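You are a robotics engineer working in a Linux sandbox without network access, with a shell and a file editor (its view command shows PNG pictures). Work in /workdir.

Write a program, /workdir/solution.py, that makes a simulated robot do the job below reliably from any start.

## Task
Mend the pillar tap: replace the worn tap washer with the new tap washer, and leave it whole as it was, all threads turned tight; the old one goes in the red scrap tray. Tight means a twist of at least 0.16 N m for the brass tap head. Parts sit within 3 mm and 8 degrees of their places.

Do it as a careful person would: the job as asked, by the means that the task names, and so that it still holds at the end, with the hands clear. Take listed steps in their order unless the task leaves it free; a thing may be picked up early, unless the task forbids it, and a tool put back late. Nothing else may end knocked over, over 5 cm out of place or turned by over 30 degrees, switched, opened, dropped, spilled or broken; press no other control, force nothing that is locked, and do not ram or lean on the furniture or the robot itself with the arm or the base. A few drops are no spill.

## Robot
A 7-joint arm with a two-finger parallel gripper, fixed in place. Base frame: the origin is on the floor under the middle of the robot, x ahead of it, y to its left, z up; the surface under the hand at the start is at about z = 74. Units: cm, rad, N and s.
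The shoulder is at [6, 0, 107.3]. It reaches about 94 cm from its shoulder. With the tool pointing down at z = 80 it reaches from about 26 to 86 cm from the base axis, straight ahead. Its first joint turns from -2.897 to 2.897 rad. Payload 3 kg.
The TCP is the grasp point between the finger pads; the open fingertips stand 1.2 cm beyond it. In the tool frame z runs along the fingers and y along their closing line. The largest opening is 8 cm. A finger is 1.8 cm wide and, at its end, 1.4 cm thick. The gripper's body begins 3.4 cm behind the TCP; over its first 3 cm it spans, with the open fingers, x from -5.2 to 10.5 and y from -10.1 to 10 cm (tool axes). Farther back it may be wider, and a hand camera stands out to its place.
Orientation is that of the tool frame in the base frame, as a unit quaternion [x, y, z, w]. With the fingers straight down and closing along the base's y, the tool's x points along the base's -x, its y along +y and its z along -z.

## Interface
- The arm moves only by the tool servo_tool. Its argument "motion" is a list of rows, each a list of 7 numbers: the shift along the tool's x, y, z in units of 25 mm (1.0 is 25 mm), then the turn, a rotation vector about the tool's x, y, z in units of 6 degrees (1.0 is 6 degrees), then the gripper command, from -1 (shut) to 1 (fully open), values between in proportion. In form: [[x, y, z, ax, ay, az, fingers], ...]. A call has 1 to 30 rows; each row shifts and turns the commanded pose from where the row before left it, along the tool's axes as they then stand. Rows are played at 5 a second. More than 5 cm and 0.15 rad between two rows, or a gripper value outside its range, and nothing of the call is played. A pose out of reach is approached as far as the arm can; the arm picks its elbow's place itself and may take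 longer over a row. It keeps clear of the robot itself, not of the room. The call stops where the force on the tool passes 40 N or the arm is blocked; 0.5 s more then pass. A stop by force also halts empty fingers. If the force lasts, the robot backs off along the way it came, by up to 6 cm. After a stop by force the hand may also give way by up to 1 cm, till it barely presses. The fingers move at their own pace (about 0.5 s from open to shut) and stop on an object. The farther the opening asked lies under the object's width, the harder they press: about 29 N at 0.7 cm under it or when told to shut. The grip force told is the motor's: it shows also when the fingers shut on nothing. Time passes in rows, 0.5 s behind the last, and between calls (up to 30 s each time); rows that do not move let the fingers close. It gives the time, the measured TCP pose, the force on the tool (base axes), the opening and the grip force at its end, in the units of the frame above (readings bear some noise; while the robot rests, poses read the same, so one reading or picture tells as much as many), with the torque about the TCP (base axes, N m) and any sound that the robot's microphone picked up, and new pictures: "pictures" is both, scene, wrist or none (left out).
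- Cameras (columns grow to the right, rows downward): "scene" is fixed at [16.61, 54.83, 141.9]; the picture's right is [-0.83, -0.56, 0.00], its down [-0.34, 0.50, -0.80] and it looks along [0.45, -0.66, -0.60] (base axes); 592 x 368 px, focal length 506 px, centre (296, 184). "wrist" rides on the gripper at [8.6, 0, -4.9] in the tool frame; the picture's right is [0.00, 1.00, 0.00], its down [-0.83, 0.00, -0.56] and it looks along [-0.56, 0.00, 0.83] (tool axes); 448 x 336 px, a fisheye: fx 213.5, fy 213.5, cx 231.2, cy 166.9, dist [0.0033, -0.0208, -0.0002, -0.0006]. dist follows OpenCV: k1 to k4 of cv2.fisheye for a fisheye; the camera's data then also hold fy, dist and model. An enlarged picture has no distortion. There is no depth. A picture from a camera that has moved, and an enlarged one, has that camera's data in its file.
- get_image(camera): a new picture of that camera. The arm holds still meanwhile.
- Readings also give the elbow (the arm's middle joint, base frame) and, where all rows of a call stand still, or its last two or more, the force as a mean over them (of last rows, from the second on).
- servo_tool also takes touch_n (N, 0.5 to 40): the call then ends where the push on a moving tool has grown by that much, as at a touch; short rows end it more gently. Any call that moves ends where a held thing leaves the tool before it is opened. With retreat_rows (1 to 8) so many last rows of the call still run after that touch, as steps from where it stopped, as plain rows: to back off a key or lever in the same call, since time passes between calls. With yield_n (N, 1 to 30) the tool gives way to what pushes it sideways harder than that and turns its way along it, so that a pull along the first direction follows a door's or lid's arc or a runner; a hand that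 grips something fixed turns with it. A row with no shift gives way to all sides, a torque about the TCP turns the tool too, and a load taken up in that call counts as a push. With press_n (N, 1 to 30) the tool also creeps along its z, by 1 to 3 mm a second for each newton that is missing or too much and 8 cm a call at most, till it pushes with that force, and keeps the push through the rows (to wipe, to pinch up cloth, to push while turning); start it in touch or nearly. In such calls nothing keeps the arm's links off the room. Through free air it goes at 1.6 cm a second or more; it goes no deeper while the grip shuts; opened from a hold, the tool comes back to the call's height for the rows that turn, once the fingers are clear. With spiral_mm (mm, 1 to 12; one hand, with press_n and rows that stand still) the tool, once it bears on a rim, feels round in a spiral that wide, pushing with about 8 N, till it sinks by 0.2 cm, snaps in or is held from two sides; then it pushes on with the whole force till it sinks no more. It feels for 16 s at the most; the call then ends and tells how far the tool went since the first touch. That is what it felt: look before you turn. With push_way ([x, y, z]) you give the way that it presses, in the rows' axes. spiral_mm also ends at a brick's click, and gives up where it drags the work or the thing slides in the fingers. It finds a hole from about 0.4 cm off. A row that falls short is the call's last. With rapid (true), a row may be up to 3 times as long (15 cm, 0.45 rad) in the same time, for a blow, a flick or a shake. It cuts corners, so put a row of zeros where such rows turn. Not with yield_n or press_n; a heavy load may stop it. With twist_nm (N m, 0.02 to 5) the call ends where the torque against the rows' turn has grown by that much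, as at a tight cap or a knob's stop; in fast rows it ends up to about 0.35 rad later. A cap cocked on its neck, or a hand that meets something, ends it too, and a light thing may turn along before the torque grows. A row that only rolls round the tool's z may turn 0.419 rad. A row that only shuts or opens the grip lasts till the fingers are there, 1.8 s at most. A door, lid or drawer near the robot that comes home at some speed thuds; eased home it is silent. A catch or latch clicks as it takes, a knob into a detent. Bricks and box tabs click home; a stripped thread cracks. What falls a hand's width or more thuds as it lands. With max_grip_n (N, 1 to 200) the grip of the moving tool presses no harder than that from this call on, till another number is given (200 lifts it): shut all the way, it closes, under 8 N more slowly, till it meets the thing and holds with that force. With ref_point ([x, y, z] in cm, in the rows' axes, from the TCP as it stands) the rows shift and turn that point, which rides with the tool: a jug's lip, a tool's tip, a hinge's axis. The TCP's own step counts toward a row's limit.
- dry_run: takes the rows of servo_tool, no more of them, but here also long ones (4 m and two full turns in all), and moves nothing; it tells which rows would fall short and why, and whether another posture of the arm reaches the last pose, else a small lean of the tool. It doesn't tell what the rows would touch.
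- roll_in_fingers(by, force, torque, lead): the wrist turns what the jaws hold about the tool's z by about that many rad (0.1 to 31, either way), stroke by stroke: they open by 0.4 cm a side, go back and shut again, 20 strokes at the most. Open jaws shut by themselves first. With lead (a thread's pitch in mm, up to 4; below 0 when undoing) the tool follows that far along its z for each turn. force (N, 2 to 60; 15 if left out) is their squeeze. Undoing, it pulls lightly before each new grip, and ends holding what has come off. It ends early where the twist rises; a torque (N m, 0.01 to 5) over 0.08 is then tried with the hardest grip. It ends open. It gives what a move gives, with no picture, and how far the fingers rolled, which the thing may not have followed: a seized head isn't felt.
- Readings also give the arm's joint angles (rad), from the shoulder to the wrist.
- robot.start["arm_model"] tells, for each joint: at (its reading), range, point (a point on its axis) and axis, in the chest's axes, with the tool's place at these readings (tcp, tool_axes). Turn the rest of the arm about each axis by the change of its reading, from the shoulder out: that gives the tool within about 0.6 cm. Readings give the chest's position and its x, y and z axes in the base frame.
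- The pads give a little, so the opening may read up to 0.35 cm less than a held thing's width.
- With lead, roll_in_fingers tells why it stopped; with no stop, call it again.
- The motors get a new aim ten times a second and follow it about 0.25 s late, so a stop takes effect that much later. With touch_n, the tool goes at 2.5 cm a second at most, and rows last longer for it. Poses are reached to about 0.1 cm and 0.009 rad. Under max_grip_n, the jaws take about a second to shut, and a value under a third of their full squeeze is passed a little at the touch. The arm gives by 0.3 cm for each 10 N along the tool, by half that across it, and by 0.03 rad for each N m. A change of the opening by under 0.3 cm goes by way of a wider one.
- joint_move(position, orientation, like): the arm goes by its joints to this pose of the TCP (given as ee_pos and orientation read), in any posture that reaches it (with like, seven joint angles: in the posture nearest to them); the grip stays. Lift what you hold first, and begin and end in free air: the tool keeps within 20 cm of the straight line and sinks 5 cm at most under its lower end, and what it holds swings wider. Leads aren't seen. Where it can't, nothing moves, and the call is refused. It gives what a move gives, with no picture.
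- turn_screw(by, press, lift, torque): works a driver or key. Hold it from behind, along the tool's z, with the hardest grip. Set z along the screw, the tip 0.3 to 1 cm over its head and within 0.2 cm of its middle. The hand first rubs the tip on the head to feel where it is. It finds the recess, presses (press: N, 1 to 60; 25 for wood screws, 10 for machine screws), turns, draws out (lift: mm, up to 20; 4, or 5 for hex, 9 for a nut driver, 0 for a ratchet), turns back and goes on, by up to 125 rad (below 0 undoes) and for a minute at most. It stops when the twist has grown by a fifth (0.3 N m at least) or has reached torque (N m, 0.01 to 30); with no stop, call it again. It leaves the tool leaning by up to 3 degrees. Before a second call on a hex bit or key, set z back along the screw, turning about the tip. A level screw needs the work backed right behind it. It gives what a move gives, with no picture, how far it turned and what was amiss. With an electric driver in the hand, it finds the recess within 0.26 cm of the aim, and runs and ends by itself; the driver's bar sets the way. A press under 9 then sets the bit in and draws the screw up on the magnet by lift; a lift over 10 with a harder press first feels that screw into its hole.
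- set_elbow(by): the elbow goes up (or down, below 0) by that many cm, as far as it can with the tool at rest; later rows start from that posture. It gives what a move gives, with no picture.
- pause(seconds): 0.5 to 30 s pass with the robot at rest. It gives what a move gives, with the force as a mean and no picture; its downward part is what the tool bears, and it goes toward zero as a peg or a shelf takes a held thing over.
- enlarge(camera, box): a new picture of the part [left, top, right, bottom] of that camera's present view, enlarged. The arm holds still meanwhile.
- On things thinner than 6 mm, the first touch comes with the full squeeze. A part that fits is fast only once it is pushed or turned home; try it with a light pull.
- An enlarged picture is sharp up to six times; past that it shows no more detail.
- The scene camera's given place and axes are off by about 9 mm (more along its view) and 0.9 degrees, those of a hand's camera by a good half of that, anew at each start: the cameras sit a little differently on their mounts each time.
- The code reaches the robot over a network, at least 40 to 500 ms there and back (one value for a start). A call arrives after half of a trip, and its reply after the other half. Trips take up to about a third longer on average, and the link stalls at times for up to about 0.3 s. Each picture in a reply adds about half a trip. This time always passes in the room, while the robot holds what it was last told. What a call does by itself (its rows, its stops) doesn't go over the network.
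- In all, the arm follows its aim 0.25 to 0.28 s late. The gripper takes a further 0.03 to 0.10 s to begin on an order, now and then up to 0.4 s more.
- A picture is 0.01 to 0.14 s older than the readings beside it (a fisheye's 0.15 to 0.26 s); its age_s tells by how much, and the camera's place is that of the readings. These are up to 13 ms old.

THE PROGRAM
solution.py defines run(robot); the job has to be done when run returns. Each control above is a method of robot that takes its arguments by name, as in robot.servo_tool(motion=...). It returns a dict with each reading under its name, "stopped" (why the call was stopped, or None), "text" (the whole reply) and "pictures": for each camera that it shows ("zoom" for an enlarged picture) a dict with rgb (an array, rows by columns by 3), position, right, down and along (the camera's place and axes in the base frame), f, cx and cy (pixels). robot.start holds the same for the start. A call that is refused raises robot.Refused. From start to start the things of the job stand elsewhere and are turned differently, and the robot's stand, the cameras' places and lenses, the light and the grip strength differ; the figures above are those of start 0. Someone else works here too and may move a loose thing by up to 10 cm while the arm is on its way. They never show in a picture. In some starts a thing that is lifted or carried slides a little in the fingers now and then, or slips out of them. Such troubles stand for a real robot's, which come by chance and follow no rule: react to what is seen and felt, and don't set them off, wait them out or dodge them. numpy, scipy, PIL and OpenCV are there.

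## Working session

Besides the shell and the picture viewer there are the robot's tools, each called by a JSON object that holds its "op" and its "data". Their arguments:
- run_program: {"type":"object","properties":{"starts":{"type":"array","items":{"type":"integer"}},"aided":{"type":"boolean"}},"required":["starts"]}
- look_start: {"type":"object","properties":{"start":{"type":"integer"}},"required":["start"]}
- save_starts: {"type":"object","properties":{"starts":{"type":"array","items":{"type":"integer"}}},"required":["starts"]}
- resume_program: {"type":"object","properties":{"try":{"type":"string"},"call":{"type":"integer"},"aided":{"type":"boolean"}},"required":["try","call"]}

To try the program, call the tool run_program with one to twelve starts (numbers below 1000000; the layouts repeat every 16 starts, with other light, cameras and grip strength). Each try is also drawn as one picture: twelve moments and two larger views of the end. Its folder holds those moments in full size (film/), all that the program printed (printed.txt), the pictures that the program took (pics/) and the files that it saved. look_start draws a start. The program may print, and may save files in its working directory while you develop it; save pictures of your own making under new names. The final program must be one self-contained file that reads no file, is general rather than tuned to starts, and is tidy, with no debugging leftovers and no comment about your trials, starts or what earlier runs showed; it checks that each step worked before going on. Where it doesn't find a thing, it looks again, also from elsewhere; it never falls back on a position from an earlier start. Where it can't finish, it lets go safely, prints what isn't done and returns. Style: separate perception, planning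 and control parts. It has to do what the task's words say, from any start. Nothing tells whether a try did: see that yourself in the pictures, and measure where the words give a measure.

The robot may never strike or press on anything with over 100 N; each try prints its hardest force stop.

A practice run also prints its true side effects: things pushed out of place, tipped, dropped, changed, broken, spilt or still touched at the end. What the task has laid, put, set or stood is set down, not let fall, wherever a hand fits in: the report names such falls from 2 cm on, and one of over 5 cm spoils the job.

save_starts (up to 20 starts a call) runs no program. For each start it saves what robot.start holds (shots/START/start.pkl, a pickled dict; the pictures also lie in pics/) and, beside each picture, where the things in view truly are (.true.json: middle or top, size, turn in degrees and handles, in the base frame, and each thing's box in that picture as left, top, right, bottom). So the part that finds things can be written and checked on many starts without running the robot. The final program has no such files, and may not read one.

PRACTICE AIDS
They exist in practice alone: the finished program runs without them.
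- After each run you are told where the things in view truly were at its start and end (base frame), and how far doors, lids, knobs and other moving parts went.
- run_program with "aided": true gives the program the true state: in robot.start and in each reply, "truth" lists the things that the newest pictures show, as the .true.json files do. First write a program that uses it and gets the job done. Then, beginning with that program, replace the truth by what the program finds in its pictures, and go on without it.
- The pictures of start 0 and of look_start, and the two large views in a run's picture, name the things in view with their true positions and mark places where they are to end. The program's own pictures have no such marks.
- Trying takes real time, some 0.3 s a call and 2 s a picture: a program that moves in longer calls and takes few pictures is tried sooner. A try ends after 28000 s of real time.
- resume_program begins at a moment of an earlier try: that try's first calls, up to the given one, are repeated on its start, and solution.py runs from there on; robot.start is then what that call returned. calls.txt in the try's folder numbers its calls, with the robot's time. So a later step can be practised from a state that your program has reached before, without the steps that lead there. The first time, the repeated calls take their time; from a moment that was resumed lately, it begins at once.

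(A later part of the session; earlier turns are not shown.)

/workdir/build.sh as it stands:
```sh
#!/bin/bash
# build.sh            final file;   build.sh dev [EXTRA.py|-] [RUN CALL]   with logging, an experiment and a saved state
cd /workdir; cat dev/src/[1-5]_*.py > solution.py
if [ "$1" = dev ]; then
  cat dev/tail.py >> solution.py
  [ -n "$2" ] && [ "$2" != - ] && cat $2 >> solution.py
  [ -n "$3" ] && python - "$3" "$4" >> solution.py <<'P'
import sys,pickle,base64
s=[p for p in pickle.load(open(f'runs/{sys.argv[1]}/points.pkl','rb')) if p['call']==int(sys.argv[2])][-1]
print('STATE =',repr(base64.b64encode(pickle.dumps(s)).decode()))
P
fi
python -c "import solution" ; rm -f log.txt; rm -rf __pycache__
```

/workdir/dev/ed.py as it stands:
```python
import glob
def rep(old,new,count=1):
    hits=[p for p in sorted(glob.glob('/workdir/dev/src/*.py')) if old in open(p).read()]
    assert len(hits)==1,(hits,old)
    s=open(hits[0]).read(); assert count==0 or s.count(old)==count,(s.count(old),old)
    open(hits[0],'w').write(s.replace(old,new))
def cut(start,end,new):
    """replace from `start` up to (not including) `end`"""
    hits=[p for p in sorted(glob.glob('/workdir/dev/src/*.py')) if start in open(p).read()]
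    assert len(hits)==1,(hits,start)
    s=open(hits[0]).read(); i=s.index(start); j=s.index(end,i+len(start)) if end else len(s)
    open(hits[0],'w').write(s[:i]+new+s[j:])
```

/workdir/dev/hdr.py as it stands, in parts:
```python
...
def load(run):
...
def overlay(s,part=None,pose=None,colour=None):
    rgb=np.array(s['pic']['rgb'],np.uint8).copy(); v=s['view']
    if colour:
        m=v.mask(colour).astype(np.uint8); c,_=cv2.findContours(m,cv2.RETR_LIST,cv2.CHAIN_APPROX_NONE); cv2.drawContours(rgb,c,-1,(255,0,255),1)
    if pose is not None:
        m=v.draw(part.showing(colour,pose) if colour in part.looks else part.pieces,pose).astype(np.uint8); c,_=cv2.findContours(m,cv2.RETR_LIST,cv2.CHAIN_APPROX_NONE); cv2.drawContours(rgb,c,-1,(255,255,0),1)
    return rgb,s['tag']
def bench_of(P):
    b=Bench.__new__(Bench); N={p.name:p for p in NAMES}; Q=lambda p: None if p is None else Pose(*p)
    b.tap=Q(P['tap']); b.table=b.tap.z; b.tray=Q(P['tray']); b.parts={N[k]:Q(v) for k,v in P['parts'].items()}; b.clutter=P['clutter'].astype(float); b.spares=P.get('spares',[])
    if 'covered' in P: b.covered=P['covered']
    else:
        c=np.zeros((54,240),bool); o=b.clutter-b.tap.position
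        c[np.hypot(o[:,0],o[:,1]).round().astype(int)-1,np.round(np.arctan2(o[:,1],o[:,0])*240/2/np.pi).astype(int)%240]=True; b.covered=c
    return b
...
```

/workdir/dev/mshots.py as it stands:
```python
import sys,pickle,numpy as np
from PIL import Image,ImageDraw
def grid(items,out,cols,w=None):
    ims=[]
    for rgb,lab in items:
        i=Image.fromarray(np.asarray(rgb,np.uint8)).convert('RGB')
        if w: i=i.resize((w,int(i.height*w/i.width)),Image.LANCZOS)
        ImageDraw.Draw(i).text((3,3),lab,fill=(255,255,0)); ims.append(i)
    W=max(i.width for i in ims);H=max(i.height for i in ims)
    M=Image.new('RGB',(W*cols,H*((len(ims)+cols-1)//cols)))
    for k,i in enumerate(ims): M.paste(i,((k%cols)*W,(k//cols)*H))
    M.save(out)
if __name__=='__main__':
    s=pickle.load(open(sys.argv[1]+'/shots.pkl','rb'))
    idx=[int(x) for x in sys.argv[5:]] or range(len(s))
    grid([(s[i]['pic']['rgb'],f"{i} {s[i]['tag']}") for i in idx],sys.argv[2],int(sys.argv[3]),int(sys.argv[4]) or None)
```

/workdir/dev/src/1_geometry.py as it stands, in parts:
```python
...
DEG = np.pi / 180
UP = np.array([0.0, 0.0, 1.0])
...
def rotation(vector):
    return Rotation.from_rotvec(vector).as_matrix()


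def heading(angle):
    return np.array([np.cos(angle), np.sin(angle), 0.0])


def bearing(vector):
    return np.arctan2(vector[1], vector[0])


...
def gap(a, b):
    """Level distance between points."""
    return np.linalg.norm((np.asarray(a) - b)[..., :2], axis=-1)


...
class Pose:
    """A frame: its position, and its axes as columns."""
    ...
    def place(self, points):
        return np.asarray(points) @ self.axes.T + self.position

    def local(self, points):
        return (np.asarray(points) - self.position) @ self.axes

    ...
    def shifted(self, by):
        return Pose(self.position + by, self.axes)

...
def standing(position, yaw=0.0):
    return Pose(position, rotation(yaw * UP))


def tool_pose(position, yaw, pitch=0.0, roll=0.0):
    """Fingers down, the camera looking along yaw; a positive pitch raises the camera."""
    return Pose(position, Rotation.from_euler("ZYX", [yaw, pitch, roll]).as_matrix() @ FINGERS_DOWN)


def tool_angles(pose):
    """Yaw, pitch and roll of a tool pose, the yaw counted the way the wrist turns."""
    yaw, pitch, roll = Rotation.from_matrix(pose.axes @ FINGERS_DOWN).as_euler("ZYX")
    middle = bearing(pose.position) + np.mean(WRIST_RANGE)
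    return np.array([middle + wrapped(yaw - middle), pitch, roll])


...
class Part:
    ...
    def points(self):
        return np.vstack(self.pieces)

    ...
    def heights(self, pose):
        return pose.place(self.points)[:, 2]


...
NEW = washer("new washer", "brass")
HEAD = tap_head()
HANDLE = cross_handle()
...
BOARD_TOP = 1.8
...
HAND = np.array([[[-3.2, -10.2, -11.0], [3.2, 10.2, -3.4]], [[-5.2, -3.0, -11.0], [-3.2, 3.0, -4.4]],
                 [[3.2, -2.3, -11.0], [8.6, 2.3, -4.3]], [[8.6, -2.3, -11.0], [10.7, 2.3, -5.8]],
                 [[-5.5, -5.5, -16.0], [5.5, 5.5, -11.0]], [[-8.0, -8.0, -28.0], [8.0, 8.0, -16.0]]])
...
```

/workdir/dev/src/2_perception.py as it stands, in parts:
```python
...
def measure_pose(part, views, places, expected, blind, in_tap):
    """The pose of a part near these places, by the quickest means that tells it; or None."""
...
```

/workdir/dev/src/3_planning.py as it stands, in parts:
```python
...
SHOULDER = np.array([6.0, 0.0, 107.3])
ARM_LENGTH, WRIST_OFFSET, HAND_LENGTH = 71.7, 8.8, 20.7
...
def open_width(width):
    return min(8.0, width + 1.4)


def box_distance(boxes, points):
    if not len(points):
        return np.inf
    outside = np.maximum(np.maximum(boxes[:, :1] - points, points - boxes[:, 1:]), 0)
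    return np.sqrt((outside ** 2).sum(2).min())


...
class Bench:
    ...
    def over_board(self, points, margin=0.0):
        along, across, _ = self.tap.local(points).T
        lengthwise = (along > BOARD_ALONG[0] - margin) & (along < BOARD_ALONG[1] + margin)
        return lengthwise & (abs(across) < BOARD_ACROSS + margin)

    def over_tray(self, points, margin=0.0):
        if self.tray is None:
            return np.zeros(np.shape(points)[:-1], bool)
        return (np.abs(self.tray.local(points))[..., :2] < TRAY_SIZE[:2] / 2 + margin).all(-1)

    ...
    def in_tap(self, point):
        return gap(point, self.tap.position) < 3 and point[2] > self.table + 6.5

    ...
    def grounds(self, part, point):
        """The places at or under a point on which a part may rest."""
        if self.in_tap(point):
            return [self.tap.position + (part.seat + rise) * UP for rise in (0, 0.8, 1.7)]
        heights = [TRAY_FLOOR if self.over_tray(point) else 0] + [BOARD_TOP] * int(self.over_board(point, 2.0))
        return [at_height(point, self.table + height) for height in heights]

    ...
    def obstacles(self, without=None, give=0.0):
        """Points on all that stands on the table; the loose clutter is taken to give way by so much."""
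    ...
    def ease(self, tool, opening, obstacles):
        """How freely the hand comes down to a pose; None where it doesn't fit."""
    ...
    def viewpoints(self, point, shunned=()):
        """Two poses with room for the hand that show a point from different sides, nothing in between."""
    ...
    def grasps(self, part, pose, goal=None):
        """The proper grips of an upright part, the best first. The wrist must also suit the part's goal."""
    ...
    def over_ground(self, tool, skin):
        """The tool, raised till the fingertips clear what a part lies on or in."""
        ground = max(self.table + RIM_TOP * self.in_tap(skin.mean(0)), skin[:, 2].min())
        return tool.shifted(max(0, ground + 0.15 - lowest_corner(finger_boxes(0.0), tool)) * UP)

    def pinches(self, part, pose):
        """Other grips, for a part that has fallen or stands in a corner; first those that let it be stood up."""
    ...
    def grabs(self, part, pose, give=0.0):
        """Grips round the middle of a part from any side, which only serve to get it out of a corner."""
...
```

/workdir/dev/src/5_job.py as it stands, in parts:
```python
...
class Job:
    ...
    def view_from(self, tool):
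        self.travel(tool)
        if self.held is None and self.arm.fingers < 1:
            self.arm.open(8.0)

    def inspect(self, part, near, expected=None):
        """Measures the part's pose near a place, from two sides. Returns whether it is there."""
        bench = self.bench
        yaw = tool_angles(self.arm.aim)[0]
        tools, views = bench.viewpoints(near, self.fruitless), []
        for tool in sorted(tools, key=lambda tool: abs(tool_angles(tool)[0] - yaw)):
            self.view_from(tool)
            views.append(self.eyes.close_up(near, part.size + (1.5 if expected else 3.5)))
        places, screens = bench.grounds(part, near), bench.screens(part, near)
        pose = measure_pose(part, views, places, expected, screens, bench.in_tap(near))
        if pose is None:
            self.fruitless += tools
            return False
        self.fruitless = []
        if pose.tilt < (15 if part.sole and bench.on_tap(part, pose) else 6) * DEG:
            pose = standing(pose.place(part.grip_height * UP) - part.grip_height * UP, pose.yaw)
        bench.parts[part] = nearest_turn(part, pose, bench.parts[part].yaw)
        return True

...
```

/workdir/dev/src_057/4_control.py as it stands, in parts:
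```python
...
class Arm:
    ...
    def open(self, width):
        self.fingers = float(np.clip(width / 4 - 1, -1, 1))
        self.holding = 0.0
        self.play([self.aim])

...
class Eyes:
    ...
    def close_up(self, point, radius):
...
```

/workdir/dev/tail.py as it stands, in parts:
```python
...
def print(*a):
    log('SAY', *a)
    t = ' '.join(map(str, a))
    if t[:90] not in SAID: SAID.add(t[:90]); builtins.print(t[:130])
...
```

View /workdir/tmp/c1.png

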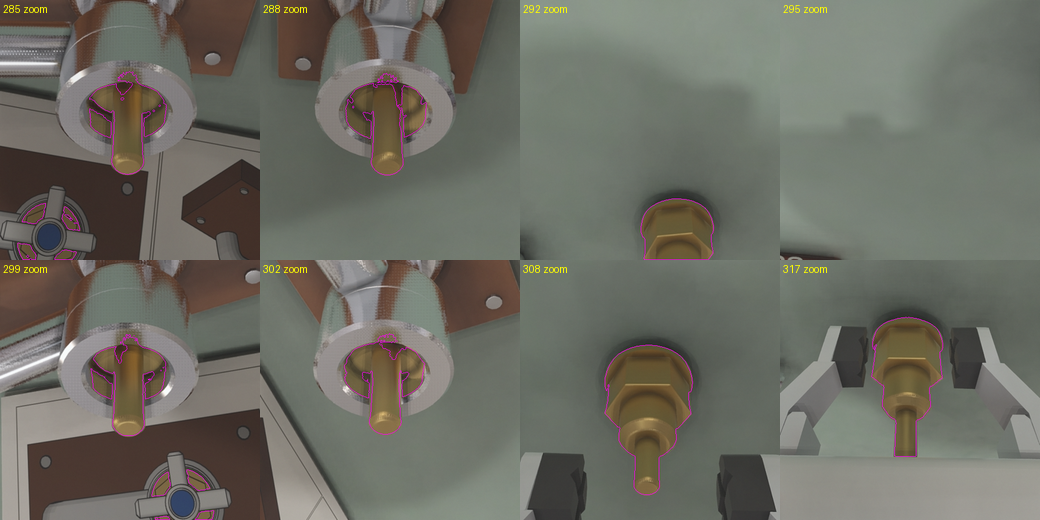

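```bash
cd /workdir && cat > tmp/e5.py <<'E'
import sys; sys.path.insert(0,'/workdir/dev')
from ed import *
cut('    def inspect(self, part, near, expected=None):','        if pose.tilt < (15','''    def measure(self, part, near, margin, expected=None):
        """The part's pose near a place, from close views of two sides; or None."""
        bench = self.bench
        yaw = tool_angles(self.arm.aim)[0]
        tools, views = bench.viewpoints(near, self.fruitless), []
        for tool in sorted(tools, key=lambda tool: abs(tool_angles(tool)[0] - yaw)):
            self.view_from(tool)
            views.append(self.eyes.close_up(near, part.size + margin))
        places, screens = bench.grounds(part, near), bench.screens(part, near)
        pose = measure_pose(part, views, places, expected, screens, bench.in_tap(near))
        self.fruitless = [] if pose else self.fruitless + tools
        return pose

    def inspect(self, part, near, expected=None):
        """Notes the part's pose, if it is near a place. Returns whether it is."""
        bench = self.bench
        margin = 1.5 if expected else 3.5
        pose = self.measure(part, near, margin, expected)
        if pose and gap(pose.place(part.middle), near) > margin:      # the pictures' edges may have cut it off
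            pose = self.measure(part, pose.place(part.middle), 3.5)
        if pose is None:
            return False
''')
E
python tmp/e5.py && bash build.sh dev && awk 'length>120' dev/src/*.py
```

```text
(no output)
```

{"op": "run_program", "data": {"starts": [195,196,197,198,199,200,201,202,203,204,205,206], "aided": true}}

```text
start 195: the program ran to its end; ended at 642 s after 446 calls; force stops 0; side effects: none; picture: runs/062_start195/film.png
truly, at the start (base frame, cm): new tap washer middle [45.3, 54.3, 75.7], turned 79.0 degrees; brass tap head middle [58.5, 57.1, 85.1], turned -45.0 degrees; cross handle middle [58.5, 57.1, 88.2], turned -45.0 degrees; scrap tray top [53.7, 37.7, 74.4], turned -59.0 degrees
truly, at the end (base frame, cm): brass tap head middle [58.5, 57.1, 85.1], turned -46.0 degrees; cross handle middle [58.5, 57.1, 88.2], turned -45.0 degrees; worn tap washer middle [53.7, 37.8, 76.1], turned -63.0 degrees; scrap tray top [53.7, 37.7, 74.4], turned -59.0 degrees; red scrap tray middle [53.7, 37.7, 74.9], turned -59.0 degrees; red seal middle [75.9, 25.7, 74.6], turned -45.0 degrees; trap body middle [83.3, 34.5, 77.6], turned 45.0 degrees
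The tap is mended.

start 196: the program ran to its end; ended at 680 s after 532 calls; force stops 0; side effects: none; picture: runs/062_start196/film.png
truly, at the start (base frame, cm): new tap washer middle [45.9, 43.9, 75.7], turned -61.0 degrees; brass tap head middle [47.9, 53.6, 85.1], turned -45.0 degrees; cross handle middle [47.9, 53.6, 88.2], turned -45.0 degrees; scrap tray top [61.6, 43.3, 74.4], turned -49.0 degrees
truly, at the end (base frame, cm): brass tap head middle [47.9, 53.6, 85.1], turned -46.0 degrees; cross handle middle [47.9, 53.6, 88.1], turned -45.0 degrees; worn tap washer middle [61.5, 43.4, 76.1], turned 30.0 degrees; scrap tray top [61.7, 43.4, 74.4], turned -49.0 degrees; red scrap tray middle [61.7, 43.4, 74.9], turned -49.0 degrees; trap body middle [72.6, 30.9, 77.6], turned 45.0 degrees; red seal middle [65.3, 22.1, 74.6], turned -45.0 degrees; trap bottom middle [79.8, 23.2, 76.6], turned -45.0 degrees; tap leaflet middle [57.9, 74.1, 87.3], turned -40.0 degrees; black sealing ring middle [72.7, 16.1, 75.2], turned -45.0 degrees; seal rest middle [72.7, 16.1, 74.5], turned -45.0 degrees
While trying to push the handle on: the part slipped out of the fingers
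The tap is mended.

start 197: the program ran to its end; ended at 542 s after 422 calls; force stops 0; side effects: none; picture: runs/062_start197/film.png
truly, at the start (base frame, cm): new tap washer middle [77.5, 23.4, 75.7], turned -39.0 degrees; brass tap head middle [66.8, 34.0, 85.1], turned -90.0 degrees; cross handle middle [66.8, 34.0, 88.2], turned -90.0 degrees; scrap tray top [47.5, 28.6, 74.4], turned 103.0 degrees; red seal middle [56.8, -0.5, 74.6], turned -90.0 degrees; trap body middle [68.2, 0.5, 77.6], turned 0.0 degrees; black sealing ring middle [57.8, -10.0, 75.2], turned -90.0 degrees; seal rest middle [57.8, -10.0, 74.5], turned -90.0 degrees; red scrap tray middle [47.5, 28.6, 74.9], turned 103.0 degrees; trap bottom middle [67.8, -10.0, 76.6], turned -90.0 degrees
truly, at the end (base frame, cm): brass tap head middle [66.8, 34.0, 85.1], turned -92.0 degrees; cross handle middle [66.8, 34.0, 88.2], turned -90.0 degrees; worn tap washer middle [47.5, 28.6, 76.1], turned -85.0 degrees; scrap tray top [47.6, 28.7, 74.4], turned 103.0 degrees; red scrap tray middle [47.6, 28.7, 74.9], turned 103.0 degrees; red seal middle [56.8, -0.5, 74.6], turned -90.0 degrees; trap body middle [68.2, 0.5, 77.6], turned 0.0 degrees
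The tap is mended.

start 198: the program ran to its end; ended at 644 s after 441 calls; force stops 0; side effects: none; picture: runs/062_start198/film.png
truly, at the start (base frame, cm): new tap washer middle [38.4, 61.8, 75.7], turned -128.0 degrees; brass tap head middle [47.9, 67.7, 85.1], turned -45.0 degrees; cross handle middle [47.9, 67.7, 88.2], turned -45.0 degrees; scrap tray top [44.2, 47.5, 74.4], turned -23.0 degrees
truly, at the end (base frame, cm): brass tap head middle [47.9, 67.7, 85.1], turned -44.0 degrees; cross handle middle [47.9, 67.7, 88.2], turned -44.0 degrees; worn tap washer middle [44.2, 47.3, 76.1], turned -52.0 degrees; scrap tray top [44.3, 47.5, 74.4], turned -23.0 degrees; red scrap tray middle [44.3, 47.5, 74.9], turned -23.0 degrees; red seal middle [65.3, 36.3, 74.6], turned -45.0 degrees; trap body middle [72.6, 45.1, 77.6], turned 45.0 degrees
The tap is mended.

start 199: the program ran to its end; ended at 608 s after 452 calls; force stops 0; side effects: none; picture: runs/062_start199/film.png
truly, at the start (base frame, cm): new tap washer middle [53.0, 17.7, 75.7], turned -16.0 degrees; brass tap head middle [66.8, 9.0, 85.1], turned -90.0 degrees; cross handle middle [66.8, 9.0, 88.2], turned -90.0 degrees; scrap tray top [49.8, 1.2, 74.4], turned -117.0 degrees; red seal middle [56.8, -25.5, 74.6], turned -90.0 degrees; trap body middle [68.2, -24.5, 77.6], turned 0.0 degrees; black sealing ring middle [57.8, -35.0, 75.2], turned -90.0 degrees; seal rest middle [57.8, -35.0, 74.5], turned -90.0 degrees; red scrap tray middle [49.8, 1.2, 74.9], turned -117.0 degrees; trap bottom middle [67.8, -35.0, 76.6], turned -90.0 degrees
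truly, at the end (base frame, cm): brass tap head middle [66.8, 9.0, 85.1], turned -90.0 degrees; cross handle middle [66.8, 9.0, 88.2], turned -90.0 degrees; worn tap washer middle [49.7, 1.3, 76.1], turned -93.0 degrees; scrap tray top [49.8, 1.2, 74.4], turned -117.0 degrees; red scrap tray middle [49.8, 1.2, 74.9], turned -117.0 degrees; red seal middle [56.8, -25.5, 74.6], turned -90.0 degrees; trap body middle [68.2, -24.5, 77.6], turned 0.0 degrees
While trying to push the handle on: the handle has moved
The tap is mended.

start 200: the program ran to its end; ended at 627 s after 458 calls; force stops 0; side effects: none; picture: runs/062_start200/film.png
truly, at the start (base frame, cm): new tap washer middle [41.3, 54.6, 75.7], turned 171.0 degrees; brass tap head middle [51.5, 50.1, 85.1], turned -45.0 degrees; cross handle middle [51.5, 50.1, 88.2], turned -45.0 degrees; scrap tray top [49.2, 35.3, 74.4], turned -40.0 degrees
truly, at the end (base frame, cm): brass tap head middle [51.5, 50.1, 85.1], turned -47.0 degrees; cross handle middle [51.5, 50.1, 88.2], turned -44.0 degrees; worn tap washer middle [49.2, 35.2, 76.1], turned -55.0 degrees; scrap tray top [49.2, 35.3, 74.4], turned -40.0 degrees; red scrap tray middle [49.2, 35.3, 74.9], turned -40.0 degrees; tap leaflet middle [64.1, 60.4, 87.3], turned -50.0 degrees; trap body middle [76.2, 27.4, 77.6], turned 45.0 degrees; red seal middle [68.8, 18.6, 74.6], turned -45.0 degrees
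The tap is mended.

start 201: the program ran to its end; ended at 665 s after 450 calls; force stops 0; side effects: none; picture: runs/062_start201/film.png
truly, at the start (base frame, cm): new tap washer middle [27.9, 49.4, 75.7], turned 52.0 degrees; brass tap head middle [47.9, 53.6, 85.1], turned -45.0 degrees; cross handle middle [47.9, 53.6, 88.2], turned -45.0 degrees; scrap tray top [47.5, 36.7, 74.4], turned -63.0 degrees
truly, at the end (base frame, cm): brass tap head middle [47.9, 53.6, 85.1], turned -48.0 degrees; cross handle middle [47.9, 53.6, 88.2], turned -45.0 degrees; worn tap washer middle [47.4, 36.8, 76.1], turned -66.0 degrees; scrap tray top [47.6, 36.7, 74.4], turned -63.0 degrees; red scrap tray middle [47.6, 36.7, 74.9], turned -63.0 degrees; trap body middle [72.6, 30.9, 77.6], turned 45.0 degrees; red seal middle [65.3, 22.1, 74.6], turned -45.0 degrees; tap leaflet middle [70.3, 65.0, 87.3], turned -43.0 degrees
While trying to put the new washer in: the new washer has moved
The tap is mended.

start 202: the program ran to its end; ended at 626 s after 459 calls; force stops 0; side effects: none; picture: runs/062_start202/film.png
truly, at the start (base frame, cm): new tap washer middle [34.7, 62.3, 75.7], turned -127.0 degrees; brass tap head middle [51.5, 57.1, 85.1], turned -45.0 degrees; cross handle middle [51.5, 57.1, 88.2], turned -45.0 degrees; scrap tray top [54.0, 39.6, 74.4], turned -64.0 degrees; red seal middle [68.8, 25.7, 74.6], turned -45.0 degrees; red scrap tray middle [54.0, 39.6, 74.9], turned -64.0 degrees
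truly, at the end (base frame, cm): brass tap head middle [51.5, 57.1, 85.1], turned -46.0 degrees; cross handle middle [51.5, 57.1, 88.2], turned -45.0 degrees; worn tap washer middle [54.0, 39.7, 76.1], turned -56.0 degrees; scrap tray top [54.0, 39.6, 74.4], turned -64.0 degrees; red scrap tray middle [54.0, 39.6, 74.9], turned -64.0 degrees; trap body middle [76.2, 34.5, 77.6], turned 45.0 degrees; red seal middle [68.8, 25.7, 74.6], turned -45.0 degrees; black sealing ring middle [76.2, 19.7, 75.2], turned -45.0 degrees; tap leaflet middle [64.6, 73.1, 87.3], turned -51.0 degrees; seal rest middle [76.2, 19.7, 74.5], turned -45.0 degrees; trap bottom middle [83.3, 26.7, 76.6], turned -45.0 degrees
While trying to push the handle on: the handle has moved
The tap is mended.

start 203: the program ran to its end; ended at 580 s after 438 calls; force stops 0; side effects: none; picture: runs/062_start203/film.png
truly, at the start (base frame, cm): new tap washer middle [25.8, 68.1, 75.7], turned 27.0 degrees; brass tap head middle [47.9, 60.7, 85.1], turned -45.0 degrees; cross handle middle [47.9, 60.7, 88.2], turned -45.0 degrees; scrap tray top [54.4, 40.1, 74.4], turned -54.0 degrees; red scrap tray middle [54.4, 40.1, 74.9], turned -54.0 degrees
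truly, at the end (base frame, cm): brass tap head middle [47.9, 60.7, 85.1], turned -48.0 degrees; cross handle middle [47.9, 60.7, 88.2], turned -45.0 degrees; worn tap washer middle [54.2, 40.0, 76.1], turned -54.0 degrees; scrap tray top [54.4, 40.1, 74.4], turned -54.0 degrees; red scrap tray middle [54.4, 40.1, 74.9], turned -54.0 degrees; trap body middle [72.6, 38.0, 77.6], turned 45.0 degrees; red seal middle [65.3, 29.2, 74.6], turned -45.0 degrees; black sealing ring middle [72.7, 23.2, 75.2], turned -45.0 degrees; seal rest middle [72.7, 23.2, 74.5], turned -45.0 degrees; trap bottom middle [79.8, 30.3, 76.6], turned -45.0 degrees
The tap is mended.

start 204: the program ran to its end; ended at 375 s after 308 calls; force stops 0; side effects: none; picture: runs/062_start204/film.png
truly, at the start (base frame, cm): new tap washer middle [49.5, 66.8, 75.7], turned 49.0 degrees; brass tap head middle [51.5, 57.1, 85.1], turned -45.0 degrees; cross handle middle [51.5, 57.1, 88.2], turned -45.0 degrees; scrap tray top [64.0, 42.4, 74.4], turned -31.0 degrees; red scrap tray middle [64.0, 42.4, 74.9], turned -31.0 degrees
truly, at the end (base frame, cm): new tap washer middle [53.5, 65.1, 74.8], turned 66.0 degrees; brass tap head middle [33.5, 57.1, 77.1], turned -135.0 degrees; cross handle middle [41.5, 45.3, 75.0], turned -73.0 degrees; worn tap washer middle [63.9, 42.4, 76.1], turned -14.0 degrees; scrap tray top [64.0, 42.5, 74.4], turned -31.0 degrees; tap leaflet middle [65.0, 72.4, 87.3], turned -44.0 degrees; red scrap tray middle [64.0, 42.5, 74.9], turned -31.0 degrees
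While trying to put the new washer in: the part slipped out of the fingers
While trying to put the new washer in: the hand doesn't fit round the new washer
Not done: put the new washer in; screw the head in tight; push the handle on; see that the worn washer is still in the tray

start 205: the program ran to its end; ended at 611 s after 452 calls; force stops 0; side effects: none; picture: runs/062_start205/film.png
truly, at the start (base frame, cm): new tap washer middle [43.8, 53.2, 75.7], turned -37.0 degrees; brass tap head middle [44.4, 64.2, 85.1], turned -45.0 degrees; cross handle middle [44.4, 64.2, 88.2], turned -45.0 degrees; scrap tray top [49.7, 44.7, 74.4], turned -62.0 degrees
truly, at the end (base frame, cm): brass tap head middle [44.4, 64.2, 85.1], turned -47.0 degrees; cross handle middle [44.4, 64.2, 88.2], turned -45.0 degrees; worn tap washer middle [49.8, 44.8, 76.1], turned -54.0 degrees; scrap tray top [49.8, 44.8, 74.4], turned -62.0 degrees; red scrap tray middle [49.8, 44.8, 74.9], turned -62.0 degrees; trap body middle [69.1, 41.5, 77.6], turned 45.0 degrees; red seal middle [61.7, 32.7, 74.6], turned -45.0 degrees; black sealing ring middle [69.2, 26.7, 75.2], turned -45.0 degrees; seal rest middle [69.2, 26.7, 74.5], turned -45.0 degrees; trap bottom middle [76.2, 33.8, 76.6], turned -45.0 degrees; tap leaflet middle [57.6, 81.2, 87.3], turned -33.0 degrees
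While trying to put the new washer in: the new washer has moved
The tap is mended.

start 206: the program ran to its end; ended at 682 s after 470 calls; force stops 0; side effects: none; picture: runs/062_start206/film.png
truly, at the start (base frame, cm): new tap washer middle [30.6, 48.6, 75.7], turned -93.0 degrees; brass tap head middle [47.9, 53.6, 85.1], turned -45.0 degrees; cross handle middle [47.9, 53.6, 88.2], turned -45.0 degrees; scrap tray top [55.2, 37.4, 74.4], turned -80.0 degrees
truly, at the end (base frame, cm): brass tap head middle [47.9, 53.6, 85.1], turned -45.0 degrees; cross handle middle [47.9, 53.6, 88.2], turned -45.0 degrees; worn tap washer middle [56.3, 37.7, 76.1], turned -42.0 degrees; scrap tray top [56.3, 37.6, 74.4], turned -75.0 degrees; red scrap tray middle [56.3, 37.6, 74.9], turned -75.0 degrees; trap body middle [72.6, 30.9, 77.6], turned 45.0 degrees; red seal middle [65.3, 22.1, 74.6], turned -45.0 degrees; black sealing ring middle [72.7, 16.1, 75.2], turned -45.0 degrees; trap bottom middle [79.8, 23.2, 76.6], turned -45.0 degrees; seal rest middle [72.7, 16.1, 74.5], turned -45.0 degrees
While trying to take the handle off: the part slipped out of the fingers
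While trying to put the new washer in: the part slipped out of the fingers
The tap is mended.
```

```bash
cd /workdir && n=$(grep -n "slipped" runs/062_start204/log.txt | head -1 | cut -d: -f1); sed -n "$((n-22)),\$p" runs/062_start204/log.txt | grep -E "^(EST|SAY|STEP|PINCH|GRAB)|dry|left the" | cut -c1-170; cat > tmp/d1.py <<'E'
exec(open('/workdir/dev/hdr.py').read())
S,P=load('062_start204')
ss=[s for s in S if 'zoom' in s['tag']][-2:]+[s for s in S if 'wrist' in s['tag']][-1:]
import glob
f=sorted(glob.glob('/workdir/runs/062_start204/film/*'))
print(f[-4:])
grid([overlay(s) for s in ss]+[(np.array(Image.open([x for x in f if 'wrist' not in x][-1]).convert('RGB')),'end')],'/workdir/tmp/d1.png',2,560)
E
python tmp/d1.py
```

```text
ESTt worn washer at call 246 [63.87 42.43 74.44] err=[-0.03  0.03  0.04] tilt=0.2/0 dyaw=1.6 match=0.91 0.1s
STEP put the new washer in POINT call=246 t=304.2
ESTt new washer at call 252 [49.49 66.82 74.06] err=[-0.02  0.01  0.06] tilt=0.4/0 dyaw=5.4 match=0.95 0.1s
  253 dry every row is in reach
  268 n=4  p=[49.55 66.84 88.91] a=[69.3  0.1  0.1] F=[0.1, -0.5, 0.9] Tz=0.01 w=0.0 g=28.6 q=[ 0.88  1.12  0.26  0.78 -0.24  1.26 -0.14] e=113.89 stopped in row 4: the h
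SAY While trying to put the new washer in: the part slipped out of the fingers
STEP put the new washer in POINT call=268 t=332.2
ESTs new washer at call 279 [52.09 65.81 75.43] err=[0.04 0.03 0.04] tilt=110.3/105 dyaw=5.2 match=0.89 0.8s
  280 dry would fall short: row 3 (row 3: the arm is stretched; short by 1.0 cm and 0.0 rad; no clear posture reaches the last pose from here; it does with the tool turne
  281 dry would fall short: row 3 (row 3: the arm is stretched; short by 1.0 cm and 0.0 rad; no clear posture reaches the last pose from here; it does with the tool turne
  282 dry would fall short: row 2, 3 (row 2: the arm is stretched; short by 2.7 cm and 0.768 rad; no clear posture reaches the last pose from here; it does with the tool 
  283 dry would fall short: row 1, 2, 3 (row 1: the arm is stretched; short by 0.7 cm and 0.175 rad; no clear posture reaches the last pose from here)
  284 dry would fall short: row 2, 3 (row 2: the arm is stretched; short by 2.8 cm and 0.89 rad; no clear posture reaches the last pose from here; it does with the tool t
SAY While trying to put the new washer in: the hand doesn't fit round the new washer
STEP put the new washer in POINT call=284 t=347.7
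ESTt new washer at call 291 [52.08 65.77 75.66] err=[-0.02  0.01  0.16] tilt=114.3/105 dyaw=-6.2 match=0.86 0.1s
  292 dry would fall short: row 4 (row 4: the arm is stretched; short by 2.0 cm and 0.0 rad; no clear posture reaches the last pose from here; it does with the tool turne
  293 dry would fall short: row 4 (row 4: the arm is stretched; short by 2.0 cm and 0.0 rad; no clear posture reaches the last pose from here; it does with the tool turne
  294 dry would fall short: row 2, 3, 4 (row 2: the arm is stretched; short by 0.3 cm and 0.14 rad; no clear posture reaches the last pose from here; it does with the too
  295 dry would fall short: row 2, 3, 4 (row 2: the arm is stretched; short by 0.8 cm and 0.471 rad; no clear posture reaches the last pose from here)
  296 dry would fall short: row 2, 3, 4 (row 2: the arm is stretched; short by 0.4 cm and 0.14 rad; no clear posture reaches the last pose from here; it does with the too
SAY While trying to put the new washer in: the hand doesn't fit round the new washer
STEP put the new washer in POINT call=296 t=359.0
ESTt new washer at call 302 [52.08 65.79 75.39] err=[0.04 0.01 0.06] tilt=108.1/105 dyaw=4.7 match=0.91 0.1s
  303 dry would fall short: row 2 (row 2: the arm is stretched; short by 2.0 cm and 0.0 rad; no clear posture reaches the last pose from here; it does with the tool turne
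  304 dry would fall short: row 2 (row 2: the arm is stretched; short by 2.0 cm and 0.0 rad; no clear posture reaches the last pose from here; it does with the tool turne
  305 dry would fall short: row 1, 2 (row 1: the arm is stretched; short by 2.1 cm and 0.14 rad; no clear posture reaches the last pose from here; it does with the tool t
  306 dry would fall short: row 1, 2 (row 1: the arm is stretched; short by 2.8 cm and 0.244 rad; no clear posture reaches the last pose from here)
  307 dry would fall short: row 1, 2 (row 1: the arm is stretched; short by 2.0 cm and 0.175 rad; no clear posture reaches the last pose from here; it does with the tool 
SAY While trying to put the new washer in: the hand doesn't fit round the new washer
STEP put the new washer in POINT call=307 t=369.5
SAY Not done: put the new washer in; screw the head in tight; push the handle on; see that the worn washer is still in the tray
['/workdir/runs/062_start204/film/08_209s.png', '/workdir/runs/062_start204/film/09_259s.png', '/workdir/runs/062_start204/film/10_320s.png', '/workdir/runs/062_start204/film/11_375s.png']
```

View /workdir/tmp/d1.png

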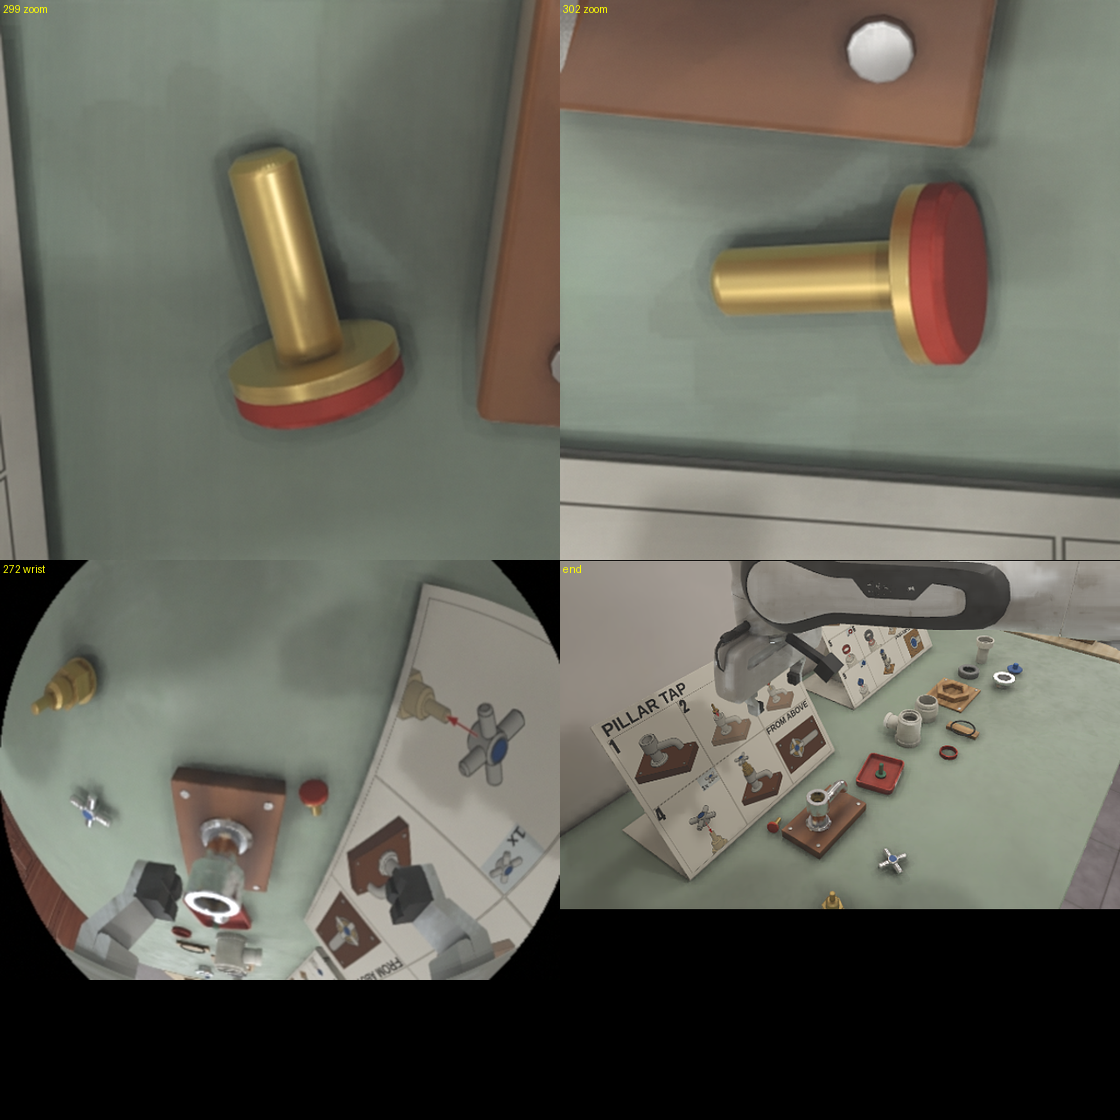

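```bash
cd /workdir && cat dev/mc4.py; cat > tmp/d2.py <<'E'
exec(open('/workdir/dev/hdr.py').read())
import time
S,P=load('062_start204'); b=bench_of(P); pose=b.parts[NEW]
def short(tool):
    u=tool.place([0,0,-HAND_LENGTH])-HAND_LENGTH*UP
    rise=u[2]+HAND_LENGTH-SHOULDER[2]
    return gap(u,SHOULDER)-WRIST_OFFSET-np.sqrt(ARM_LENGTH**2-rise**2)
print(b.tap.local(pose.place(NEW.middle)), bearing(pose.position)/DEG)
for give in (0,2.5):
    for g in b.grabs(NEW,pose,give): print(give,tool_angles(g.tool)/DEG,round(g.opening,1),round(short(g.tool),1))
obst=b.obstacles(NEW); skin=pose.place(NEW.skin); out=[]; t=time.time()
for yaw,pitch,roll,side in itertools.product(np.arange(0,360,7.5)*DEG,np.arange(-30,46,7.5)*DEG,np.array([-15,0,15])*DEG,(-1,0,1)):
    tool=tool_pose(pose.place(NEW.balance*UP),yaw,pitch,roll)
    ahead,across,_=standing(tool.position,yaw).local(skin).T
    passed=across[abs(ahead)<1.3+3*abs(np.sin(pitch))]
    op=open_width(np.ptp(passed))
    tool=b.over_ground(tool.shifted(((passed.min()+passed.max())/2+side*(8-op)/2)*heading(yaw+np.pi/2)),skin)
    e=b.ease(tool,8 if side else op,obst)
    if e is not None: out.append((round(short(tool),1),round(e,1),(tool_angles(tool)/DEG).round(),side))
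print(time.time()-t)
for o in sorted(out,key=lambda o:o[0])[:20]: print(*o)
E
python tmp/d2.py
```

```text
exec(open('/workdir/dev/hdr.py').read())
from multiprocessing import Pool
import time,dataclasses
runs=sorted(glob.glob('runs/042_start*'))
def feasible(self,part,pose,rods,step0,pitches,lim):
    obstacles=self.obstacles(part,2.5); obstacles=obstacles[gap(obstacles,pose.position)<22]; skin=pose.place(part.skin)
    global wrist_allows
    def wrist_allows(tool):
        way = bearing(tool.position)
        return WRIST_RANGE[0] <= tool_angles(tool)[0] - way <= WRIST_RANGE[1] and tool.axes[:, 2] @ heading(way) < lim
    for rod in rods:
        points=pose.place(rod.points); along=points[-1]-points[0]
        step = np.pi if gap(along, 0) > 0.3 * np.linalg.norm(along) else step0 * DEG
        opening = open_width(rod.width); boxes = np.vstack([HAND, finger_boxes(opening, rod.width + 0.4)])
        for point, turn, pitch in itertools.product(points[::-1], np.arange(0, 2 * np.pi - 0.01, step), pitches):
            tool = self.over_ground(tool_pose(point, bearing(along) + turn, pitch), skin)
            if box_distance(boxes, tool.local(skin)) > 0.12 and self.ease(tool, opening, obstacles) is not None: return True
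    return False
FP=np.array([-34,-25,-15,0,15,23,30,40,50])*DEG
def one(seed):
    rng=np.random.default_rng(seed); run=runs[seed%12]
    b=bench_of(pickle.load(open(run+'/points.pkl','rb'))[-1]); part=[HANDLE,NEW,HEAD,NEW][seed//12%4]
    b.parts={k:v for k,v in b.parts.items() if k is not part and k is not HANDLE and (part is HANDLE or k is not HEAD)}
    if part is not HEAD and part is not HANDLE: b.parts={}
    for _ in range(500):
        al,ac=rng.uniform(-5,9),rng.uniform(-4,4); place=b.tap.place([al,ac,BOARD_TOP])
        axes=rotation(rng.uniform(0,7)*UP)@rotation([0,rng.choice([0,part.fallen[0]]),0]); pose=Pose(place-axes@part.middle,axes); pose=pose.shifted((place[2]-part.heights(pose).min())*UP)
        pts=pose.place(part.skin)
        if (gap(pts,b.tap.position)<2.4).any(): continue
        if part is HEAD and pose.tilt<.1 and abs(ac)<2 and al>0: continue
        break
    P=PITCHES; feasible(b,part,pose,(),30,P,.45)
    now=bool(b.grasps(part,pose) or feasible(b,part,pose,part.rods,30,P,.45) or b.grabs(part,pose,2.5))
    more=part.rods if part is not NEW else (Rod(np.outer([2.0,2.4,2.8,3.3,3.8],UP),.8),)
    r=[now]
    for a in ((part.rods,15,FP,.45),(more,30,P,.45),(more,15,FP,.45),(more,15,FP,.6)): r.append(now or feasible(b,part,pose,*a))
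    return part.name,al,ac,pose.tilt/DEG,r
cv2.setNumThreads(1)
with Pool(2) as p: R=p.map(one,range(96))
for n in ('handle','tap head','new washer'): print(n,np.mean([r[4] for r in R if r[0]==n],0))
for r in sorted(R,key=lambda r:(r[0],r[1])):
    if not r[4][0]: print(r[0],'%.1f %.1f tilt %.0f'%r[1:4],np.array(r[4],int))
[-4.26  7.    0.8 ] 51.63614944430095
0 [37.5  0.   0. ] 5.0 0.8
2.5 [37.5  0.   0. ] 5.0 0.8
2.5 [37.5  7.5  0. ] 5.0 3.4
2.5 [37.5 15.  -0. ] 5.0 6.0
2.5 [30.   7.5  0. ] 4.9 3.2
6.232372999191284
-4.5 2.1 [ 60. -15. -15.] 1
-4.5 1.6 [240.  15.  15.] -1
-2.0 2.4 [ 60.  -7. -15.] 1
-1.8 2.1 [52. -7.  0.] 1
-1.6 2.2 [45. -7. -0.] 1
-1.2 2.8 [ 52.  -8. -15.] 1
-0.7 2.2 [ 45.  -8. -15.] 0
-0.3 2.2 [ 45.  -8. -15.] 1
-0.2 1.3 [38.  0. 15.] 1
0.6 2.7 [ 60.   0. -15.] 1
0.8 2.6 [38.  0.  0.] 0
0.9 2.4 [52.  0.  0.] 1
1.0 3.2 [45.  0.  0.] 1
1.2 2.5 [38.  0.  0.] 1
1.4 3.1 [ 52.   0. -15.] 1
1.9 2.9 [ 45.   0. -15.] 0
2.0 1.7 [ 37.   0. -15.] -1
2.2 2.6 [ 45.   0. -15.] 1
2.4 1.2 [38.  8. 15.] 1
2.5 2.0 [ 38.   0. -15.] 0
```

```bash
cd /workdir && cat > dev/mc5.py <<'E'
exec(open('/workdir/dev/hdr.py').read())
from multiprocessing import Pool
runs=[glob.glob(f'/workdir/runs/06[012]_start{s}')[0] for s in range(189,205)]
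def short(tool):
    u=tool.place([0,0,-HAND_LENGTH])-HAND_LENGTH*UP
    rise=u[2]+HAND_LENGTH-SHOULDER[2]
    return gap(u,SHOULDER)-WRIST_OFFSET-np.sqrt(ARM_LENGTH**2-rise**2)
def scene(seed):
    rng=np.random.default_rng(seed); run=runs[seed%16]
    b=bench_of(pickle.load(open(run+'/points.pkl','rb'))[-1]); part=[HANDLE,NEW,HEAD,NEW][seed//16%4]
    b.parts={HEAD:standing(b.tap.position+HEAD.seat*UP)} if part is HANDLE else {}
    for _ in range(2000):
        place=b.tap.position+rng.uniform(3,16)*heading(rng.uniform(0,2*np.pi))
        on=b.over_board(place,-0.5); place[2]+=BOARD_TOP*on
        axes=rotation(rng.uniform(0,7)*UP)@rotation([0,rng.choice([0,part.fallen[0],part.fallen[0]]),0]); pose=Pose(place-axes@part.middle,axes); pose=pose.shifted((place[2]-part.heights(pose).min())*UP)
        pts=pose.place(part.skin)
        if (gap(pts,b.tap.position)<2.4).any() or (not on and b.over_board(pts).any()) or b.over_tray(pts).any(): continue
        if part is HEAD and pose.tilt<.1 and abs(b.tap.local(place)[1])<2 and on and b.tap.local(place)[0]>0: continue
        c=b.clutter[gap(b.clutter,place)<5]
        if len(c) and (gap(c[:,None],pts).min()<0.3): continue
        return b,part,pose,on
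def ext(b,part,pose,rolls,sides,give=2.5):
    obst=b.obstacles(part,give); obst=obst[gap(obst,pose.position)<24]; skin=pose.place(part.skin)
    for yaw,pitch,roll,side in itertools.product(np.arange(0,360,7.5)*DEG,np.arange(-30,46,7.5)*DEG,np.array(rolls)*DEG,sides):
        tool=tool_pose(pose.place(part.balance*UP),yaw,pitch,roll)
        ahead,across,_=standing(tool.position,yaw).local(skin).T
        passed=across[abs(ahead)<1.3+3*abs(np.sin(pitch))]
        op=open_width(np.ptp(passed))
        tool=b.over_ground(tool.shifted(((passed.min()+passed.max())/2+side*(8-op)/2)*heading(yaw+np.pi/2)),skin)
        op=8 if side else op
        if roll: tool=tool.shifted(op/2*abs(np.sin(roll))*UP)
        if short(tool)<-0.3 and b.ease(tool,op,obst) is not None and box_distance(HAND,tool.local(skin))>0.3: return True
    return False
def one(seed):
    b,part,pose,on=scene(seed)
    ok=lambda gs: any(short(g.tool)<-0.3 for g in gs)
    now=ok(b.grasps(part,pose)) or ok(b.grabs(part,pose,2.5)) or ok(b.pinches(part,pose))
    r=[now]
    for a in (((0,),(-1,1)),((-12,12),(0,))): r.append(now or ext(b,part,pose,*a))
    return seed,part.name,b.tap.local(pose.place(part.middle)),pose.tilt/DEG,on,r,gap(pose.position,0)
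if __name__=='__main__':
    cv2.setNumThreads(1)
    with Pool(2) as p: R=p.map(one,range(256),4)
    pickle.dump(R,open('/workdir/tmp/mc5.pkl','wb'))
    for n in ('handle','tap head','new washer'): print(n,np.mean([r[5] for r in R if r[1]==n],0))
    for r in sorted(R,key=lambda r:(r[1],r[4],r[2][1])):
        if not r[5][0]: print(r[0],r[1],r[2][:2].round(1),round(r[3]),'board'*int(r[4]),np.array(r[5],int),round(r[6]))
E
OMP_NUM_THREADS=1 OPENBLAS_NUM_THREADS=1 timeout 570 python dev/mc5.py
```

```text
handle [0.81 0.81 0.84]
tap head [0.91 0.92 0.92]
new washer [0.77 0.77 0.81]
73 handle [-8.5  3.9] 180  [0 0 0] 89
9 handle [-12.3   7.3] 180  [0 0 0] 93
79 handle [0.9 7.8] 180  [0 0 0] 85
137 handle [-11.6   8.1] 0  [0 0 0] 94
7 handle [6.9 0.1] 0 board [0 0 0] 72
197 handle [7.2 0.3] 180 board [0 0 0] 73
132 handle [4.6 1.6] 180 board [0 0 0] 69
11 handle [4.2 2.2] 180 board [0 0 0] 74
78 handle [8.1 2.2] 0 board [0 0 0] 79
12 handle [5.6 2.8] 0 board [0 0 0] 75
194 handle [6.3 3. ] 180 board [0 0 1] 75
131 handle [7. 3.] 180 board [0 0 1] 70
121 new washer [-10.    5.1] 105  [0 0 1] 90
58 new washer [1.8 6.3] 105  [0 0 0] 75
243 new washer [6.3 6.6] 105  [0 0 0] 72
185 new washer [-2.6  6.7] 105  [0 0 0] 89
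83 new washer [-2.   6.8] 105  [0 0 0] 75
22 new washer [-3.6  6.9] 0  [0 0 0] 89
63 new washer [7.5 7. ] 105  [0 0 0] 82
249 new washer [11.8  9.8] 105  [0 0 1] 90
86 new washer [-3.6 10.4] 0  [0 0 0] 92
188 new washer [ 2.4 -3.5] 105 board [0 0 1] 68
190 new washer [ 3.2 -3.3] 105 board [0 0 1] 72
94 new washer [ 5.3 -3.1] 105 board [0 0 0] 75
250 new washer [ 4.8 -3. ] 105 board [0 0 1] 62
244 new washer [ 4.4 -2.1] 105 board [0 0 0] 66
123 new washer [ 4.9 -2. ] 0 board [0 0 0] 70
155 new washer [ 6.8 -1.8] 0 board [0 0 0] 70
88 new washer [ 5.5 -1.5] 105 board [0 0 0] 72
112 new washer [ 4.4 -0.8] 105 board [0 0 0] 77
84 new washer [ 5.9 -0.6] 105 board [0 0 0] 67
218 new washer [ 4.6 -0.4] 0 board [0 0 0] 66
157 new washer [ 6.4 -0.4] 0 board [0 0 0] 76
242 new washer [ 4.1 -0. ] 105 board [0 0 0] 73
246 new washer [6.  0.7] 105 board [0 0 0] 81
91 new washer [6.5 1.6] 105 board [0 0 0] 73
31 new washer [4.2 3.3] 0 board [0 0 0] 80
25 new washer [3.5 3.7] 105 board [0 0 0] 85
116 new washer [3.7 3.8] 105 board [0 0 0] 70
29 new washer [2.8 3.8] 0 board [0 0 0] 80
189 new washer [2.7 4. ] 105 board [0 0 0] 79
38 tap head [-6.7  6.5] 103  [0 1 1] 90
32 tap head [9.6 7. ] 0  [0 0 0] 84
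238 tap head [ 8.3 -1. ] 103 board [0 0 0] 73
170 tap head [4.3 2.1] 0 board [0 0 0] 69
230 tap head [7.8 2.7] 103 board [0 0 0] 82
111 tap head [7.5 3.3] 103 board [0 0 0] 80
```

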